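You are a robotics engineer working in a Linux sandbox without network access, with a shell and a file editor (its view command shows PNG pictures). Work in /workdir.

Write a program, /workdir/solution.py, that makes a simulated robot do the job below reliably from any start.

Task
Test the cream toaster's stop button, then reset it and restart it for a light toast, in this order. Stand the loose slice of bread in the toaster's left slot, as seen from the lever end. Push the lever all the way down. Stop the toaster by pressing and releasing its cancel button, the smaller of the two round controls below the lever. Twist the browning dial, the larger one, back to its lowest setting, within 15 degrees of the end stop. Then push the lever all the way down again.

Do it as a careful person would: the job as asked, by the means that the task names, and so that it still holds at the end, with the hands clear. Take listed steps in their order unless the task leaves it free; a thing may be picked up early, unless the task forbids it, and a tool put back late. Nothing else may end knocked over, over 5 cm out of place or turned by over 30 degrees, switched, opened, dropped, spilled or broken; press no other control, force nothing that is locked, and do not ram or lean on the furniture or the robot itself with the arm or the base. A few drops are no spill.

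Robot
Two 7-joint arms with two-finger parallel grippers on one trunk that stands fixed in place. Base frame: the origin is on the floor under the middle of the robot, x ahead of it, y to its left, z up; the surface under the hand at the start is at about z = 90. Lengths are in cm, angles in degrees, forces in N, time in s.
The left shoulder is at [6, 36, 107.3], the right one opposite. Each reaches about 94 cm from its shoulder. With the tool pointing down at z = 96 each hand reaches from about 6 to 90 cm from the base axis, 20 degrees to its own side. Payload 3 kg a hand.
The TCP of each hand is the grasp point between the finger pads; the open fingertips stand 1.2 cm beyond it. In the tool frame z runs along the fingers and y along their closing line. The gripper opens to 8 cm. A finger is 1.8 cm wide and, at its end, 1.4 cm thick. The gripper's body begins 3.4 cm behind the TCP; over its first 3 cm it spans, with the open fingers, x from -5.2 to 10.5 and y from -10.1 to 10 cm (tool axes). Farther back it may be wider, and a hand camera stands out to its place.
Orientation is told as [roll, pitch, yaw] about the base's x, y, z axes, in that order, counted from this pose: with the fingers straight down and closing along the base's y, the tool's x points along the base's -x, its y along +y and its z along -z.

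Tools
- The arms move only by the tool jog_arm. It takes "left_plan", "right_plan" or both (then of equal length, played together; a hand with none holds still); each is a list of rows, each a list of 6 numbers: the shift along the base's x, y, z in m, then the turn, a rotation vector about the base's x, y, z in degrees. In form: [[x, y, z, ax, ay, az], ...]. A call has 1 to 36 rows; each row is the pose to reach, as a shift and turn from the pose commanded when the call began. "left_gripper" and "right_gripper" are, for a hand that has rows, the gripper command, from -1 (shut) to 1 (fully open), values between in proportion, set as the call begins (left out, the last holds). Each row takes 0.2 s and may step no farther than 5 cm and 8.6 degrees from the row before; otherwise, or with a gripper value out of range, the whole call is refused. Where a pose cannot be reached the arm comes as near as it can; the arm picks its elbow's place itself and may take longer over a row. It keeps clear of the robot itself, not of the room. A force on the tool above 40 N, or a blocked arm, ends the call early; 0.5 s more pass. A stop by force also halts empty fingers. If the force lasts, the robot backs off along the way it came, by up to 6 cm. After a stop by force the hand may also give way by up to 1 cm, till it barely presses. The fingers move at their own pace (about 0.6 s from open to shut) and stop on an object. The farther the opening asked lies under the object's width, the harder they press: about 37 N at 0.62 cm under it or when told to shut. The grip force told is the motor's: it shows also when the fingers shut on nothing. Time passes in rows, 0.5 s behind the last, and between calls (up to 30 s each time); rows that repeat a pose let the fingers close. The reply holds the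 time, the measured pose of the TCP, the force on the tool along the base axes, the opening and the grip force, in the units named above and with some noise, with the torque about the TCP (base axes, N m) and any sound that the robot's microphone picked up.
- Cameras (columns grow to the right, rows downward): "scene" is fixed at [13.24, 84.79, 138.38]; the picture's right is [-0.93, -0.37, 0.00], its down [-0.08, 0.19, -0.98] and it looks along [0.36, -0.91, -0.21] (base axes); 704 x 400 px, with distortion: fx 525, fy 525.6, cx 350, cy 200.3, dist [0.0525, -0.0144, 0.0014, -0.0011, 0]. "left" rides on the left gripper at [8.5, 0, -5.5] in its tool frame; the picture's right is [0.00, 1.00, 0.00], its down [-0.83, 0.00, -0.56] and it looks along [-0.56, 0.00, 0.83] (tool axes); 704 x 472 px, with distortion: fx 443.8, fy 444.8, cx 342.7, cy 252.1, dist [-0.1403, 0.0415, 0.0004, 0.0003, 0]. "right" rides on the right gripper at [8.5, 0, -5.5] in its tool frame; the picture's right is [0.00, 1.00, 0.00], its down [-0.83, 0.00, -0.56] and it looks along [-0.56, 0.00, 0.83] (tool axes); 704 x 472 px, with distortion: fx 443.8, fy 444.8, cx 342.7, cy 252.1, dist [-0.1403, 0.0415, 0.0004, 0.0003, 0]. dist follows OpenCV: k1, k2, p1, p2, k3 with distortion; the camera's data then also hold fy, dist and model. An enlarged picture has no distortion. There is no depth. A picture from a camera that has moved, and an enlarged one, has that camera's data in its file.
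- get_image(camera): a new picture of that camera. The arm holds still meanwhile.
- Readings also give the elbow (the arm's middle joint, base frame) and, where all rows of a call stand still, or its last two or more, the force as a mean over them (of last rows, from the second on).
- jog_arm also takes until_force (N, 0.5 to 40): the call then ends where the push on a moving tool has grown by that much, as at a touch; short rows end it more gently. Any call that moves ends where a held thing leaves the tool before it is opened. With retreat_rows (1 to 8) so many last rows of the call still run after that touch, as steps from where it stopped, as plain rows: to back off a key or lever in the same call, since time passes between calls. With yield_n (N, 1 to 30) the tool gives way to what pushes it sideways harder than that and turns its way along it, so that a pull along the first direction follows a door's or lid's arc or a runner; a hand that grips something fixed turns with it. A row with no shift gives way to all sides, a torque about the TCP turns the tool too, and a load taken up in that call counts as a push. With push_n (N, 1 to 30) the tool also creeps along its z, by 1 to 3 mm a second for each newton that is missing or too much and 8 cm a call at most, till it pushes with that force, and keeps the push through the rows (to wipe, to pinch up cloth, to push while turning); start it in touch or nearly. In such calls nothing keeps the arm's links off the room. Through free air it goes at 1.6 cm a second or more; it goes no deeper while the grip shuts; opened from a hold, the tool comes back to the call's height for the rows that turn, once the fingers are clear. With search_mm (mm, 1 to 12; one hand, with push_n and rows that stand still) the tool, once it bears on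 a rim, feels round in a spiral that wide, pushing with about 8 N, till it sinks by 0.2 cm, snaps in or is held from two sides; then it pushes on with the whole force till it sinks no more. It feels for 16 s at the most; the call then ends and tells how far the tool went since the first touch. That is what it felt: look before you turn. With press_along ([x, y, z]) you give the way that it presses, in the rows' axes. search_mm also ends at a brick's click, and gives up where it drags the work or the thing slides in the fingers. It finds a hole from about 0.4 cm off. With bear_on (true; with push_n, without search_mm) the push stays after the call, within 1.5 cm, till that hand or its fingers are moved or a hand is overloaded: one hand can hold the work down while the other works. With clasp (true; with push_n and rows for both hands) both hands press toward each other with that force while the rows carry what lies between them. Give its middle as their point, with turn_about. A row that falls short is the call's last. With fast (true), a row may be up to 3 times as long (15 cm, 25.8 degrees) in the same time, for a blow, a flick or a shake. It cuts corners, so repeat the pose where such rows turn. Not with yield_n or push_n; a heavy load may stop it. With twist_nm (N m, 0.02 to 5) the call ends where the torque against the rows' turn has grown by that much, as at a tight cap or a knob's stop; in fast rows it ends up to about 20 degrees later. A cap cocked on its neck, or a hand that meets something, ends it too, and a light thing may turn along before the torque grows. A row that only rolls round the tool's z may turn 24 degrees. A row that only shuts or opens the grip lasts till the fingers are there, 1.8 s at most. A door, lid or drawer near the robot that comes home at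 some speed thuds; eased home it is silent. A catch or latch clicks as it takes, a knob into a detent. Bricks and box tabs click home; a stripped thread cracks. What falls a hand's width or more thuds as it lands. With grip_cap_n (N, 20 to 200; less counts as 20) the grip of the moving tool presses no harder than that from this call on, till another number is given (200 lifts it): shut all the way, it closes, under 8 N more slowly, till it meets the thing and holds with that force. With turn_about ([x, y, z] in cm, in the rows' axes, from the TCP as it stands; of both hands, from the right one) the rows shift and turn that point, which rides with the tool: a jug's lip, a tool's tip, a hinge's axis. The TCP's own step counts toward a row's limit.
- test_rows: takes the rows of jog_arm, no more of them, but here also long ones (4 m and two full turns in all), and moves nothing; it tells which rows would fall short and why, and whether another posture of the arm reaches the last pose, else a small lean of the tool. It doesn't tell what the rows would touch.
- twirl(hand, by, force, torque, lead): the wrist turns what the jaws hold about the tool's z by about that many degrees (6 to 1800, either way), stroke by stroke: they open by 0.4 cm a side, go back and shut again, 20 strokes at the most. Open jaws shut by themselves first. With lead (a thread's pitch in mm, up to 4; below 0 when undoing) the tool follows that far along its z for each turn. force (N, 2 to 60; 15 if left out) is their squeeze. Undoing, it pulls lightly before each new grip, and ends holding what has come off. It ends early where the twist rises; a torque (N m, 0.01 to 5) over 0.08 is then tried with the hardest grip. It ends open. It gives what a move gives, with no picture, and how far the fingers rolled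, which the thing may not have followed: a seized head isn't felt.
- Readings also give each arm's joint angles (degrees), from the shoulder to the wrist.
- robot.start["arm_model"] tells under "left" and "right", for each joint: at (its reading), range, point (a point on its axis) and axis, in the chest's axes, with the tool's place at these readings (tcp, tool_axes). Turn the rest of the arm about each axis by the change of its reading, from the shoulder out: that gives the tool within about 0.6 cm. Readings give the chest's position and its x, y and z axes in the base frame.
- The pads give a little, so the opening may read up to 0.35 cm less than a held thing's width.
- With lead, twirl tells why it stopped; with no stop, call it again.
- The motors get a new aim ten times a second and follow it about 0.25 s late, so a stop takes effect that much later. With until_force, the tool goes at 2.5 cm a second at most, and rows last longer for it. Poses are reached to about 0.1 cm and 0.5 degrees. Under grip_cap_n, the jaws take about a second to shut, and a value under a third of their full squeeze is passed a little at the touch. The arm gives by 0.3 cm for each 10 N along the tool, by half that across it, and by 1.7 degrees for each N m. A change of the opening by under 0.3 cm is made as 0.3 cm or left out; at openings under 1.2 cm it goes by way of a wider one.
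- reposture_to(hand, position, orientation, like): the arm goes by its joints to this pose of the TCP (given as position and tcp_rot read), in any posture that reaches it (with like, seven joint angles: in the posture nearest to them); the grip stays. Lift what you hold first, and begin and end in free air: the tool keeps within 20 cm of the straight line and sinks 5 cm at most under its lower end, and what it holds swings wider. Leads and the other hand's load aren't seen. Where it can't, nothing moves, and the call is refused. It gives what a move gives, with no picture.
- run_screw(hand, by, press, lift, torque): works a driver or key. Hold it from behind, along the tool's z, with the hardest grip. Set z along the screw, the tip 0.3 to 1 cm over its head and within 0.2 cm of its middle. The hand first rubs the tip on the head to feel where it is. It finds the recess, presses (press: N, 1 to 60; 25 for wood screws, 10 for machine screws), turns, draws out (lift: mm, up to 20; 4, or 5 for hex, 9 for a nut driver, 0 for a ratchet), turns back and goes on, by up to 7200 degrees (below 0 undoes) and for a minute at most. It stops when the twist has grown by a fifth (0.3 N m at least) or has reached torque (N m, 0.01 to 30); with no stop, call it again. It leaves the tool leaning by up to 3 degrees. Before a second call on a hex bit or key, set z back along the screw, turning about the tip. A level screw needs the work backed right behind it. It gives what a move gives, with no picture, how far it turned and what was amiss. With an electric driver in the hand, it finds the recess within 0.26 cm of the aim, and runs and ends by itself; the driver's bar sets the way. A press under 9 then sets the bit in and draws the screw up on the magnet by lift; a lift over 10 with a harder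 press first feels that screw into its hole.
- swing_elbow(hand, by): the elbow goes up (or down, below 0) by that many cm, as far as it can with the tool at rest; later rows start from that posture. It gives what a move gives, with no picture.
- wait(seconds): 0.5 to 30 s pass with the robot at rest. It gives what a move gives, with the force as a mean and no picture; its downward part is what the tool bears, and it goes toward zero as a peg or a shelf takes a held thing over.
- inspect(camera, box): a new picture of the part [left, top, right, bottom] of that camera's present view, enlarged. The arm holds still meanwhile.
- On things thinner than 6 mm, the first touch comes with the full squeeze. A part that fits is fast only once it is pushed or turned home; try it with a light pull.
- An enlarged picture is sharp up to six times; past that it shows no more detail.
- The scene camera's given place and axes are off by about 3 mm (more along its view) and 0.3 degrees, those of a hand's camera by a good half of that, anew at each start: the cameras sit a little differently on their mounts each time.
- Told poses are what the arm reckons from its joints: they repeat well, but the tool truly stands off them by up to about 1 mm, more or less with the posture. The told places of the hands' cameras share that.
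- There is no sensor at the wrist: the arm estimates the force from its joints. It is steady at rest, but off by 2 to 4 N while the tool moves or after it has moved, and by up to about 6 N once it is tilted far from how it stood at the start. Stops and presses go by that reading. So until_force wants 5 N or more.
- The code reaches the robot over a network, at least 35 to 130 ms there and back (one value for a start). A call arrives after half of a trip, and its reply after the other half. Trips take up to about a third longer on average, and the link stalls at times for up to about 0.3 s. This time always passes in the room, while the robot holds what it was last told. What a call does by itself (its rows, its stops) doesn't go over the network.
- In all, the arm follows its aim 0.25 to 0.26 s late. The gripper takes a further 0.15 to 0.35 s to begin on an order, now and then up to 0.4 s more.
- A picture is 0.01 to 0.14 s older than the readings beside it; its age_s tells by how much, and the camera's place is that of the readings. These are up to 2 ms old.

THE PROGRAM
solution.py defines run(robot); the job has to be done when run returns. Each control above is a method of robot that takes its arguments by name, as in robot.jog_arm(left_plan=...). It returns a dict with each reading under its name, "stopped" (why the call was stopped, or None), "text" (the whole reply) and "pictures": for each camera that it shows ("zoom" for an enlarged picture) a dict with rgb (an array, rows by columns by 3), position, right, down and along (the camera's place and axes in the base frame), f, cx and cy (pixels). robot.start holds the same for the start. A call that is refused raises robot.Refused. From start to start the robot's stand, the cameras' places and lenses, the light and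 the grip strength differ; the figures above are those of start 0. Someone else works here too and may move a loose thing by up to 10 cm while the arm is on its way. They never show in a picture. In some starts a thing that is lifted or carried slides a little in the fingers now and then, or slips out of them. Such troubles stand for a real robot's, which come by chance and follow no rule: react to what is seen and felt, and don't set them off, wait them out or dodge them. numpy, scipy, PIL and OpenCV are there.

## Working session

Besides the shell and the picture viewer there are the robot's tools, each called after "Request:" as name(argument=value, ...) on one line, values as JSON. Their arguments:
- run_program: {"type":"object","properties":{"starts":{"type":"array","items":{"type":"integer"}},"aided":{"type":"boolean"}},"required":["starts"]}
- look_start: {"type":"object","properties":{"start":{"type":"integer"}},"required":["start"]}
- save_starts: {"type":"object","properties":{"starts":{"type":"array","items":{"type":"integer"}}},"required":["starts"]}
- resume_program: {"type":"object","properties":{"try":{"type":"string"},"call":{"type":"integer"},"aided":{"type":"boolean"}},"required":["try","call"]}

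Start 0 reads:
clock: 0.0
left_position: [50.57, 10.07, 129.62]
left_tcp_rot: [0.2, 0.0, 0.0]
left_contact_force: [0.0, 0.0, 0.0]
left_moment: [0.0, 0.0, 0.0]
left_finger_gap: 7.99
left_grip_force: 0.1
left_joint angles: [22.8, -5.8, 6.9, 92.0, 0.6, 93.9, 29.7]
left_elbow: [10.21, 33.2, 139.6]
right_position: [42.6, -35.67, 132.9]
right_tcp_rot: [0.0, 0.0, -0.1]
right_contact_force: [0.0, 0.0, 0.0]
right_moment: [0.0, 0.0, 0.0]
right_finger_gap: 7.99
right_grip_force: 0.1
right_joint angles: [4.8, -29.9, -2.8, 109.8, -1.4, 100.1, 2.2]
right_elbow: [-2.51, -37.1, 138.8]
chest position: [0.0, 0.0, 107.3]
chest axes: [[1.0, -0.0002, 0.0], [0.0002, 1.0, 0.0], [0.0, 0.0, 1.0]]
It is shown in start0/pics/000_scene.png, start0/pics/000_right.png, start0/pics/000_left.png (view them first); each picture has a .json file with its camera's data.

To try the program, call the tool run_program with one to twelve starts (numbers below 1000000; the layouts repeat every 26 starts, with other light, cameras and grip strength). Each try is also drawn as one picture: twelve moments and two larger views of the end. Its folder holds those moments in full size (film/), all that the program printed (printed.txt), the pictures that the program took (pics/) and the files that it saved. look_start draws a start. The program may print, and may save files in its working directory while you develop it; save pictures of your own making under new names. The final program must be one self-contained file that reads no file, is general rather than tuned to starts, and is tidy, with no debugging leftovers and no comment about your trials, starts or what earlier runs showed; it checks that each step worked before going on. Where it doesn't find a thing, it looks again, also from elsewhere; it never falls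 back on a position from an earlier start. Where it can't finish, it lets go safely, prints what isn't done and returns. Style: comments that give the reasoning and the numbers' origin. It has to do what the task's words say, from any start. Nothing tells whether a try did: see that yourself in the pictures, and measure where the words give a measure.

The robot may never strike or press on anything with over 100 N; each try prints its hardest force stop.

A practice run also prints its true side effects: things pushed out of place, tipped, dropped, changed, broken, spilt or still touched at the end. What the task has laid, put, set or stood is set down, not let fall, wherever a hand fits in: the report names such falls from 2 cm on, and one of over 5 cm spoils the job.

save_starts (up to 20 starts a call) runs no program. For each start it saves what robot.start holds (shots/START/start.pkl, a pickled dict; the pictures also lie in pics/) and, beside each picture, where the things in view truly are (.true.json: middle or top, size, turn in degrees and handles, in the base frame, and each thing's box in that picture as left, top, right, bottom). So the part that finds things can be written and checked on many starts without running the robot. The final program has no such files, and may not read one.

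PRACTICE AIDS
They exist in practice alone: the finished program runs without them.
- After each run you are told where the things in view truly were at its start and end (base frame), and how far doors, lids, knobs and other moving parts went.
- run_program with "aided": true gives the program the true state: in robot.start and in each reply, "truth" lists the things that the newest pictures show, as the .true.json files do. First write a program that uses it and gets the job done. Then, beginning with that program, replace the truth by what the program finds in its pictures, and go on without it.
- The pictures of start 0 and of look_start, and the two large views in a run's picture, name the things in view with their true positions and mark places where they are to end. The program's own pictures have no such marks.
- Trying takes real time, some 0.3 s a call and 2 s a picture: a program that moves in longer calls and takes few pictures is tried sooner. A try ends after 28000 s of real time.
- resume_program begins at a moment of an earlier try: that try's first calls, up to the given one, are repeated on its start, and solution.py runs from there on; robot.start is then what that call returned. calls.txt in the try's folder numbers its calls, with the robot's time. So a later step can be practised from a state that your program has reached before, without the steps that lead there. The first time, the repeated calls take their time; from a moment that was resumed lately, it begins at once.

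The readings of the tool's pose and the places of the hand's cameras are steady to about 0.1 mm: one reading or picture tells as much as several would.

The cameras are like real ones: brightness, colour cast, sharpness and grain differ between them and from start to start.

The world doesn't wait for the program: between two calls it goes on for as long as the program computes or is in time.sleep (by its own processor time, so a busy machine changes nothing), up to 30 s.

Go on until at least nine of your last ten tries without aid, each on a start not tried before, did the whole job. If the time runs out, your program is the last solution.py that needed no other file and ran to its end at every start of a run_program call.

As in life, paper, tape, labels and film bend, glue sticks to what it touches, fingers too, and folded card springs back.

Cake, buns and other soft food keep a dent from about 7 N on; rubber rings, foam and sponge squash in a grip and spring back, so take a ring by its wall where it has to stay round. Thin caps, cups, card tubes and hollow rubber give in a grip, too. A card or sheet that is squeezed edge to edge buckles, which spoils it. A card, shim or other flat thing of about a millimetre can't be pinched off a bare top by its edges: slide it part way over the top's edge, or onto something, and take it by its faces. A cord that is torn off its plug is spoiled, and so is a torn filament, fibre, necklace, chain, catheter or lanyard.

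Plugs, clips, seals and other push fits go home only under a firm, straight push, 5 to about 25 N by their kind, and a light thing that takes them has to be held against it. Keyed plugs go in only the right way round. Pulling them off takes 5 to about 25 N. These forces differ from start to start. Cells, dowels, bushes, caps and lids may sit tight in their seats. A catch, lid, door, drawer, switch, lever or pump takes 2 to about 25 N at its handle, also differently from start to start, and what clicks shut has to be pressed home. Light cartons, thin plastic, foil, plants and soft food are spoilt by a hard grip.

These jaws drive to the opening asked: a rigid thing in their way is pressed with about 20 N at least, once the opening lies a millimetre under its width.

```bash
cd /workdir; ls -laR . | head -50; cat start0/pics/*.json; nproc; python3 -c "import cv2, scipy, numpy; print(cv2.__version__, scipy.__version__, numpy.__version__)"
```

```text
.:
total 16
drwxr-xr-x  4 agent agent 4096 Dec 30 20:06 .
drwxr-xr-x 22 root  root  4096 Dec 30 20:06 ..
drwxr-xr-x  2 agent agent 4096 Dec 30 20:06 pics
drwxr-xr-x  3 agent agent 4096 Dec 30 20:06 start0

./pics:
total 8
drwxr-xr-x 2 agent agent 4096 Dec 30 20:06 .
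drwxr-xr-x 4 agent agent 4096 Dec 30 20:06 ..

./start0:
total 12
drwxr-xr-x 3 agent agent 4096 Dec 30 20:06 .
drwxr-xr-x 4 agent agent 4096 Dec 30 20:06 ..
drwxr-xr-x 2 agent agent 4096 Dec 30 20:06 pics

./start0/pics:
total 1136
drwxr-xr-x 2 agent agent   4096 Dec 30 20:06 .
drwxr-xr-x 3 agent agent   4096 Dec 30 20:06 ..
-rw-r--r-- 1 agent agent    269 Jan  1  1970 000_left.json
-rw-r--r-- 1 agent agent 413788 Jan  1  1970 000_left.png
-rw-r--r-- 1 agent agent    270 Jan  1  1970 000_right.json
-rw-r--r-- 1 agent agent 339282 Jan  1  1970 000_right.png
-rw-r--r-- 1 agent agent    276 Jan  1  1970 000_scene.json
-rw-r--r-- 1 agent agent 382994 Jan  1  1970 000_scene.png
{"position": [42.11, 10.07, 135.16], "right": [-0.001, 1.0, 0.003], "down": [0.8274, -0.0009, 0.5616], "along": [0.5617, 0.0031, -0.8274], "f": 443.8, "cx": 342.7, "cy": 252.1, "fy": 444.8, "dist": [-0.1403, 0.0415, 0.0004, 0.0003, 0], "model": "radial", "age_s": 0.02}{"position": [34.12, -35.66, 138.48], "right": [0.0005, 1.0, 0.0004], "down": [0.8272, -0.0006, 0.5619], "along": [0.5619, -0.0, -0.8272], "f": 443.8, "cx": 342.7, "cy": 252.1, "fy": 444.8, "dist": [-0.1403, 0.0415, 0.0004, 0.0003, 0], "model": "radial", "age_s": 0.034}{"position": [13.24, 84.79, 138.38], "right": [-0.9304, -0.3666, 0.0], "down": [-0.0756, 0.1919, -0.9785], "along": [0.3588, -0.9104, -0.2062], "f": 525.0, "cx": 350.0, "cy": 200.3, "fy": 525.6, "dist": [0.0525, -0.0144, 0.0014, -0.0011, 0], "model": "radial", "age_s": 0.113}2
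4.12.0 1.16.1 2.3.5
```

View /workdir/start0/pics/000_scene.png

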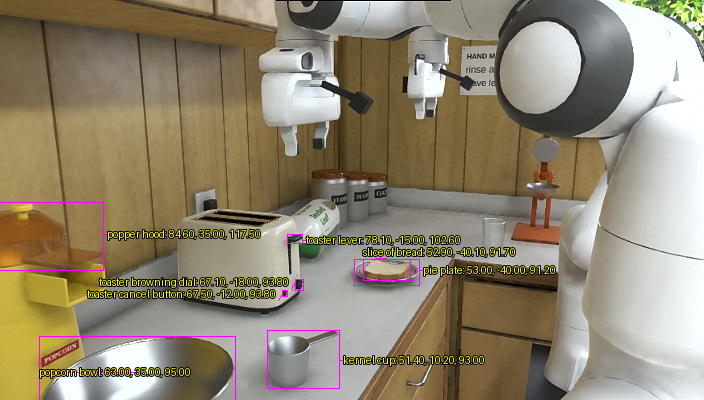

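View /workdir/start0/pics/000_left.png

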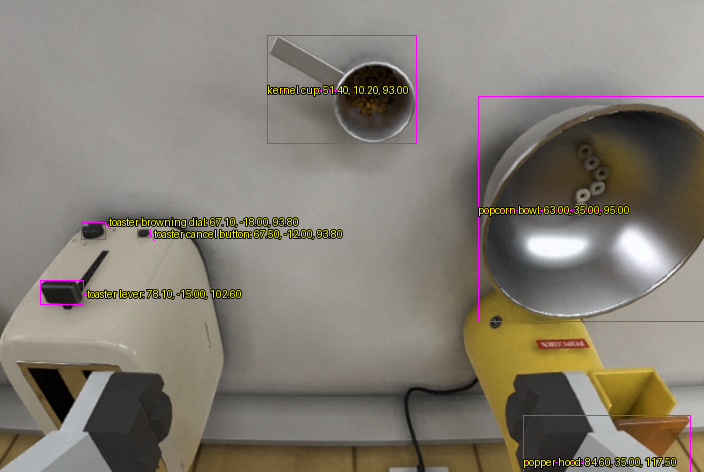

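View /workdir/start0/pics/000_right.png

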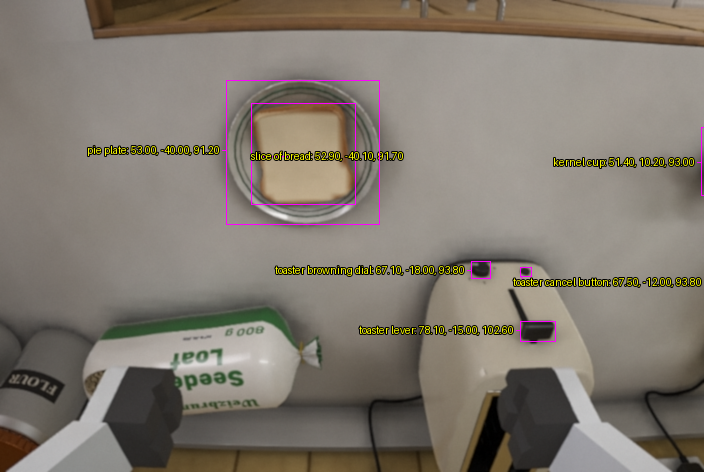

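Request:
save_starts(starts=[0,1,2,3,4,5,6,7,8,9,10,11,12,13,14,15,16,17,18,19])

```text
shots/0: start.pkl, pics/000_scene.true.json, pics/000_right.true.json, pics/000_left.true.json
shots/1: start.pkl, pics/000_scene.true.json, pics/000_right.true.json, pics/000_left.true.json
shots/2: start.pkl, pics/000_scene.true.json, pics/000_right.true.json, pics/000_left.true.json
shots/3: start.pkl, pics/000_scene.true.json, pics/000_right.true.json, pics/000_left.true.json
shots/4: start.pkl, pics/000_scene.true.json, pics/000_right.true.json, pics/000_left.true.json
shots/5: start.pkl, pics/000_scene.true.json, pics/000_right.true.json, pics/000_left.true.json
shots/6: start.pkl, pics/000_scene.true.json, pics/000_right.true.json, pics/000_left.true.json
shots/7: start.pkl, pics/000_scene.true.json, pics/000_right.true.json, pics/000_left.true.json
shots/8: start.pkl, pics/000_scene.true.json, pics/000_right.true.json, pics/000_left.true.json
shots/9: start.pkl, pics/000_scene.true.json, pics/000_right.true.json, pics/000_left.true.json
shots/10: start.pkl, pics/000_scene.true.json, pics/000_right.true.json, pics/000_left.true.json
shots/11: start.pkl, pics/000_scene.true.json, pics/000_right.true.json, pics/000_left.true.json
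shots/12: start.pkl, pics/000_scene.true.json, pics/000_right.true.json, pics/000_left.true.json
shots/13: start.pkl, pics/000_scene.true.json, pics/000_right.true.json, pics/000_left.true.json
shots/14: start.pkl, pics/000_scene.true.json, pics/000_right.true.json, pics/000_left.true.json
shots/15: start.pkl, pics/000_scene.true.json, pics/000_right.true.json, pics/000_left.true.json
shots/16: start.pkl, pics/000_scene.true.json, pics/000_right.true.json, pics/000_left.true.json
shots/17: start.pkl, pics/000_scene.true.json, pics/000_right.true.json, pics/000_left.true.json
shots/18: start.pkl, pics/000_scene.true.json, pics/000_right.true.json, pics/000_left.true.json
shots/19: start.pkl, pics/000_scene.true.json, pics/000_right.true.json, pics/000_left.true.json
```

```bash
cd /workdir; ls shots/0 shots/0/pics; cat shots/0/pics/*.true.json; echo; python3 -c "
import pickle
d=pickle.load(open('shots/0/start.pkl','rb'))
for k,v in d.items():
    if k=='pictures':
        for c,p in v.items(): print(c,{a:(b if a!='rgb' else b.shape) for a,b in p.items()})
    else: print(k,repr(v))
"
```

```text
shots/0:
pics
start.pkl

shots/0/pics:
000_left.json
000_left.png
000_left.true.json
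000_right.json
000_right.png
000_right.true.json
000_scene.json
000_scene.png
000_scene.true.json
{"time_s": 0.0, "things": [{"name": "slice of bread", "centre": [52.9, -40.1, 91.7], "corners": [[57.8, -44.6, 92.1], [56.8, -34.5, 92.0], [47.2, -36.2, 92.0], [48.0, -44.8, 92.0]], "top_z": 92.9}, {"name": "toaster lever", "centre": [78.1, -15.0, 102.6], "handles": [[66.2, -15.0, 106.3]], "moves": "slides", "axis": [0.0, 0.0, -1.0], "now": -0.0, "shut_open": [0.0, 7.6], "box": [40, 280, 83, 304]}, {"name": "toaster cancel button", "centre": [67.5, -12.0, 93.8], "handles": [[67.3, -12.0, 93.8]], "moves": "slides", "axis": [1.0, 0.0, 0.0], "now": -0.0, "shut_open": [0.0, 0.2], "box": [137, 229, 150, 237]}, {"name": "toaster browning dial", "centre": [67.1, -18.0, 93.8], "handles": [[67.1, -18.0, 93.8]], "moves": "turns", "axis": [1.0, 0.0, 0.0], "pivot": [67.7, -18.0, 93.8], "now": 100.0, "shut_open": [0.0, 250.0], "box": [81, 222, 105, 239]}, {"name": "kernel cup", "centre": [51.4, 10.2, 93.0], "size": [13.6, 6.8, 6.0], "yaw": -120.0, "tilt": 0, "foot_top_z": [90.0, 96.0], "box": [267, 35, 416, 143]}, {"name": "pie plate", "centre": [53.0, -40.0, 91.2], "size": [17.0, 16.2, 2.4], "yaw": -90.0, "tilt": 0, "foot_top_z": [90.0, 92.4]}, {"name": "popper hood", "centre": [84.6, 35.0, 117.5], "handles": [[82.0, 35.0, 122.1]], "moves": "turns", "axis": [0.0, 1.0, 0.0], "pivot": [92.2, 35.0, 115.2], "now": -0.0, "shut_open": [0.0, 105.0], "box": [523, 415, 690, 517]}, {"name": "popcorn bowl", "centre": [63.0, 35.0, 95.0], "size": [23.0, 23.0, 10.1], "yaw": -90.0, "tilt": 0, "foot_top_z": [90.0, 100.1], "box": [478, 96, 722, 321]}]}{"time_s": 0.0, "things": [{"name": "slice of bread", "centre": [52.9, -40.1, 91.7], "corners": [[57.8, -44.6, 92.1], [56.8, -34.5, 92.0], [47.2, -36.2, 92.0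], [48.0, -44.8, 92.0]], "top_z": 92.9, "box": [251, 103, 355, 204]}, {"name": "toaster lever", "centre": [78.1, -15.0, 102.6], "handles": [[66.2, -15.0, 106.3]], "moves": "slides", "axis": [0.0, 0.0, -1.0], "now": -0.0, "shut_open": [0.0, 7.6], "box": [520, 321, 555, 341]}, {"name": "toaster cancel button", "centre": [67.5, -12.0, 93.8], "handles": [[67.3, -12.0, 93.8]], "moves": "slides", "axis": [1.0, 0.0, 0.0], "now": -0.0, "shut_open": [0.0, 0.2], "box": [520, 267, 531, 276]}, {"name": "toaster browning dial", "centre": [67.1, -18.0, 93.8], "handles": [[67.1, -18.0, 93.8]], "moves": "turns", "axis": [1.0, 0.0, 0.0], "pivot": [67.7, -18.0, 93.8], "now": 100.0, "shut_open": [0.0, 250.0], "box": [471, 261, 490, 278]}, {"name": "kernel cup", "centre": [51.4, 10.2, 93.0], "size": [13.6, 6.8, 6.0], "yaw": -120.0, "tilt": 0, "foot_top_z": [90.0, 96.0], "box": [701, 127, 725, 195]}, {"name": "pie plate", "centre": [53.0, -40.0, 91.2], "size": [17.0, 16.2, 2.4], "yaw": -90.0, "tilt": 0, "foot_top_z": [90.0, 92.4], "box": [226, 80, 379, 224]}, {"name": "popper hood", "centre": [84.6, 35.0, 117.5], "handles": [[82.0, 35.0, 122.1]], "moves": "turns", "axis": [0.0, 1.0, 0.0], "pivot": [92.2, 35.0, 115.2], "now": -0.0, "shut_open": [0.0, 105.0]}, {"name": "popcorn bowl", "centre": [63.0, 35.0, 95.0], "size": [23.0, 23.0, 10.1], "yaw": -90.0, "tilt": 0, "foot_top_z": [90.0, 100.1]}]}{"time_s": 0.0, "things": [{"name": "slice of bread", "centre": [52.9, -40.1, 91.7], "corners": [[57.8, -44.6, 92.1], [56.8, -34.5, 92.0], [47.2, -36.2, 92.0], [48.0, -44.8, 92.0]], "top_z": 92.9, "box": [363, 259, 410, 280]}, {"name": "toaster lever", "centre": [78.1, -15.0, 102.6], "handles": [[66.2, -15.0, 106.3]], "moves": "slides", "axis": [0.0, 0.0, -1.0], "now": -0.0, "shut_open": [0.0, 7.6], "box":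 [287, 234, 302, 243]}, {"name": "toaster cancel button", "centre": [67.5, -12.0, 93.8], "handles": [[67.3, -12.0, 93.8]], "moves": "slides", "axis": [1.0, 0.0, 0.0], "now": -0.0, "shut_open": [0.0, 0.2], "box": [282, 290, 287, 296]}, {"name": "toaster browning dial", "centre": [67.1, -18.0, 93.8], "handles": [[67.1, -18.0, 93.8]], "moves": "turns", "axis": [1.0, 0.0, 0.0], "pivot": [67.7, -18.0, 93.8], "now": 100.0, "shut_open": [0.0, 250.0], "box": [295, 279, 303, 290]}, {"name": "kernel cup", "centre": [51.4, 10.2, 93.0], "size": [13.6, 6.8, 6.0], "yaw": -120.0, "tilt": 0, "foot_top_z": [90.0, 96.0], "box": [267, 330, 339, 388]}, {"name": "pie plate", "centre": [53.0, -40.0, 91.2], "size": [17.0, 16.2, 2.4], "yaw": -90.0, "tilt": 0, "foot_top_z": [90.0, 92.4], "box": [354, 259, 419, 285]}, {"name": "popper hood", "centre": [84.6, 35.0, 117.5], "handles": [[82.0, 35.0, 122.1]], "moves": "turns", "axis": [0.0, 1.0, 0.0], "pivot": [92.2, 35.0, 115.2], "now": -0.0, "shut_open": [0.0, 105.0], "box": [-11, 202, 103, 270]}, {"name": "popcorn bowl", "centre": [63.0, 35.0, 95.0], "size": [23.0, 23.0, 10.1], "yaw": -90.0, "tilt": 0, "foot_top_z": [90.0, 100.1], "box": [39, 336, 235, 404]}]}
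stopped None
text 'clock: 0.0\nleft_position: [50.57, 10.07, 129.62]\nleft_tcp_rot: [0.2, 0.0, 0.0]\nleft_contact_force: [0.0, 0.0, 0.0]\nleft_moment: [0.0, 0.0, 0.0]\nleft_finger_gap: 7.99\nleft_grip_force: 0.1\nleft_joint angles: [22.8, -5.8, 6.9, 92.0, 0.6, 93.9, 29.7]\nleft_elbow: [10.21, 33.2, 139.6]\nright_position: [42.6, -35.67, 132.9]\nright_tcp_rot: [0.0, 0.0, -0.1]\nright_contact_force: [0.0, 0.0, 0.0]\nright_moment: [0.0, 0.0, 0.0]\nright_finger_gap: 7.99\nright_grip_force: 0.1\nright_joint angles: [4.8, -29.9, -2.8, 109.8, -1.4, 100.1, 2.2]\nright_elbow: [-2.51, -37.1, 138.8]\nchest position: [0.0, 0.0, 107.3]\nchest axes: [[1.0, -0.0002, 0.0], [0.0002, 1.0, 0.0], [0.0, 0.0, 1.0]]'
clock 0.0
left_position [50.57, 10.07, 129.62]
left_tcp_rot [0.2, 0.0, 0.0]
left_contact_force [0.0, 0.0, 0.0]
left_moment [0.0, 0.0, 0.0]
left_finger_gap 7.99
left_grip_force 0.1
left_joint angles [22.8, -5.8, 6.9, 92.0, 0.6, 93.9, 29.7]
left_elbow [10.21, 33.2, 139.6]
right_position [42.6, -35.67, 132.9]
right_tcp_rot [0.0, 0.0, -0.1]
right_contact_force [0.0, 0.0, 0.0]
right_moment [0.0, 0.0, 0.0]
right_finger_gap 7.99
right_grip_force 0.1
right_joint angles [4.8, -29.9, -2.8, 109.8, -1.4, 100.1, 2.2]
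right_elbow [-2.51, -37.1, 138.8]
chest position [0.0, 0.0, 107.3]
chest axes [[1.0, -0.0002, 0.0], [0.0002, 1.0, 0.0], [0.0, 0.0, 1.0]]
scene {'position': array([ 13.24,  84.79, 138.38]), 'right': array([-0.9304, -0.3666,  0.    ]), 'down': array([-0.0756,  0.1919, -0.9785]), 'along': array([ 0.3588, -0.9104, -0.2062]), 'f': 525.0, 'cx': 350.0, 'cy': 200.3, 'fy': 525.6, 'dist': array([ 0.0525, -0.0144,  0.0014, -0.0011,  0.    ]), 'model': 'radial', 'age_s': 0.113, 'rgb': (400, 704, 3)}
right {'position': array([ 34.12, -35.66, 138.48]), 'right': array([5.e-04, 1.e+00, 4.e-04]), 'down': array([ 8.272e-01, -6.000e-04,  5.619e-01]), 'along': array([ 0.5619, -0.    , -0.8272]), 'f': 443.8, 'cx': 342.7, 'cy': 252.1, 'fy': 444.8, 'dist': array([-0.1403,  0.0415,  0.0004,  0.0003,  0.    ]), 'model': 'radial', 'age_s': 0.034, 'rgb': (472, 704, 3)}
left {'position': array([ 42.11,  10.07, 135.16]), 'right': array([-0.001,  1.   ,  0.003]), 'down': array([ 0.8274, -0.0009,  0.5616]), 'along': array([ 0.5617,  0.0031, -0.8274]), 'f': 443.8, 'cx': 342.7, 'cy': 252.1, 'fy': 444.8, 'dist': array([-0.1403,  0.0415,  0.0004,  0.0003,  0.    ]), 'model': 'radial', 'age_s': 0.02, 'rgb': (472, 704, 3)}
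arm_model {'left': {'at': [22.76, -5.84, 6.89, 92.0, 0.57, 93.92, 29.69], 'range': [[-164.0, 164.0], [-99.0, 99.0], [-164.0, 164.0], [6.0, 174.0], [-164.0, 164.0], [-33.0, 179.0], [-209.0, 119.0]], 'point': [[6.0, 36.0, 0.0], [6.0, 36.0, 0.0], [3.03, 37.24, 31.44], [10.16, 33.18, 32.27], [42.93, 14.4, 43.05], [42.93, 14.4, 43.05], [50.58, 10.08, 32.33]], 'axis': [[0.0, 0.0, -1.0], [0.3869, 0.9221, 0.0], [0.0939, -0.0394, -0.9948], [0.4941, 0.8693, 0.0122], [-0.8671, 0.4937, -0.0663], [0.4947, 0.8691, 0.0023], [0.0007, -0.003, 1.0]], 'slides': [False, False, False, False, False, False, False], 'tcp': [50.57, 10.11, 22.33], 'tool_axes': [[-1.0, -0.0006, 0.0007], [-0.0006, 1.0, 0.003], [-0.0007, 0.003, -1.0]]}, 'right': {'at': [4.79, -29.89, -2.78, 109.81, -1.42, 100.06, 2.17], 'range': [[-164.0, 164.0], [-99.0, 99.0], [-164.0, 164.0], [6.0, 174.0], [-164.0, 164.0], [-33.0, 179.0], [-209.0, 119.0]], 'point': [[6.0, -36.0, 0.0], [6.0, -36.0, 0.0], [-9.69, -37.31, 27.4], [-2.54, -37.12, 31.5], [33.82, -35.97, 46.32], [33.82, -35.97, 46.32], [42.61, -35.65, 35.62]], 'axis': [[0.0, 0.0, 1.0], [-0.0834, 0.9965, 0.0], [-0.4966, -0.0416, 0.867], [-0.0414, 0.9989, 0.0242], [0.984, 0.0365, 0.1745], [-0.0371, 0.9993, -0.0002], [-0.0002, -0.0002, -1.0]], 'slides': [False, False, False, False, False, False, False], 'tcp': [42.61, -35.65, 25.62], 'tool_axes': [[-1.0, 0.0008, 0.0002], [0.0008, 1.0, -0.0002], [-0.0002, -0.0002, -1.0]]}}
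```

Request:
save_starts(starts=[20,21,22,23,24,25,26,27,28,29,30,31,32,33,34,35,36,37,38,39])

```text
shots/20: start.pkl, pics/000_scene.true.json, pics/000_right.true.json, pics/000_left.true.json
shots/21: start.pkl, pics/000_scene.true.json, pics/000_right.true.json, pics/000_left.true.json
shots/22: start.pkl, pics/000_scene.true.json, pics/000_right.true.json, pics/000_left.true.json
shots/23: start.pkl, pics/000_scene.true.json, pics/000_right.true.json, pics/000_left.true.json
shots/24: start.pkl, pics/000_scene.true.json, pics/000_right.true.json, pics/000_left.true.json
shots/25: start.pkl, pics/000_scene.true.json, pics/000_right.true.json, pics/000_left.true.json
shots/26: start.pkl, pics/000_scene.true.json, pics/000_right.true.json, pics/000_left.true.json
shots/27: start.pkl, pics/000_scene.true.json, pics/000_right.true.json, pics/000_left.true.json
shots/28: start.pkl, pics/000_scene.true.json, pics/000_right.true.json, pics/000_left.true.json
shots/29: start.pkl, pics/000_scene.true.json, pics/000_right.true.json, pics/000_left.true.json
shots/30: start.pkl, pics/000_scene.true.json, pics/000_right.true.json, pics/000_left.true.json
shots/31: start.pkl, pics/000_scene.true.json, pics/000_right.true.json, pics/000_left.true.json
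shots/32: start.pkl, pics/000_scene.true.json, pics/000_right.true.json, pics/000_left.true.json
shots/33: start.pkl, pics/000_scene.true.json, pics/000_right.true.json, pics/000_left.true.json
shots/34: start.pkl, pics/000_scene.true.json, pics/000_right.true.json, pics/000_left.true.json
shots/35: start.pkl, pics/000_scene.true.json, pics/000_right.true.json, pics/000_left.true.json
shots/36: start.pkl, pics/000_scene.true.json, pics/000_right.true.json, pics/000_left.true.json
shots/37: start.pkl, pics/000_scene.true.json, pics/000_right.true.json, pics/000_left.true.json
shots/38: start.pkl, pics/000_scene.true.json, pics/000_right.true.json, pics/000_left.true.json
shots/39: start.pkl, pics/000_scene.true.json, pics/000_right.true.json, pics/000_left.true.json
```

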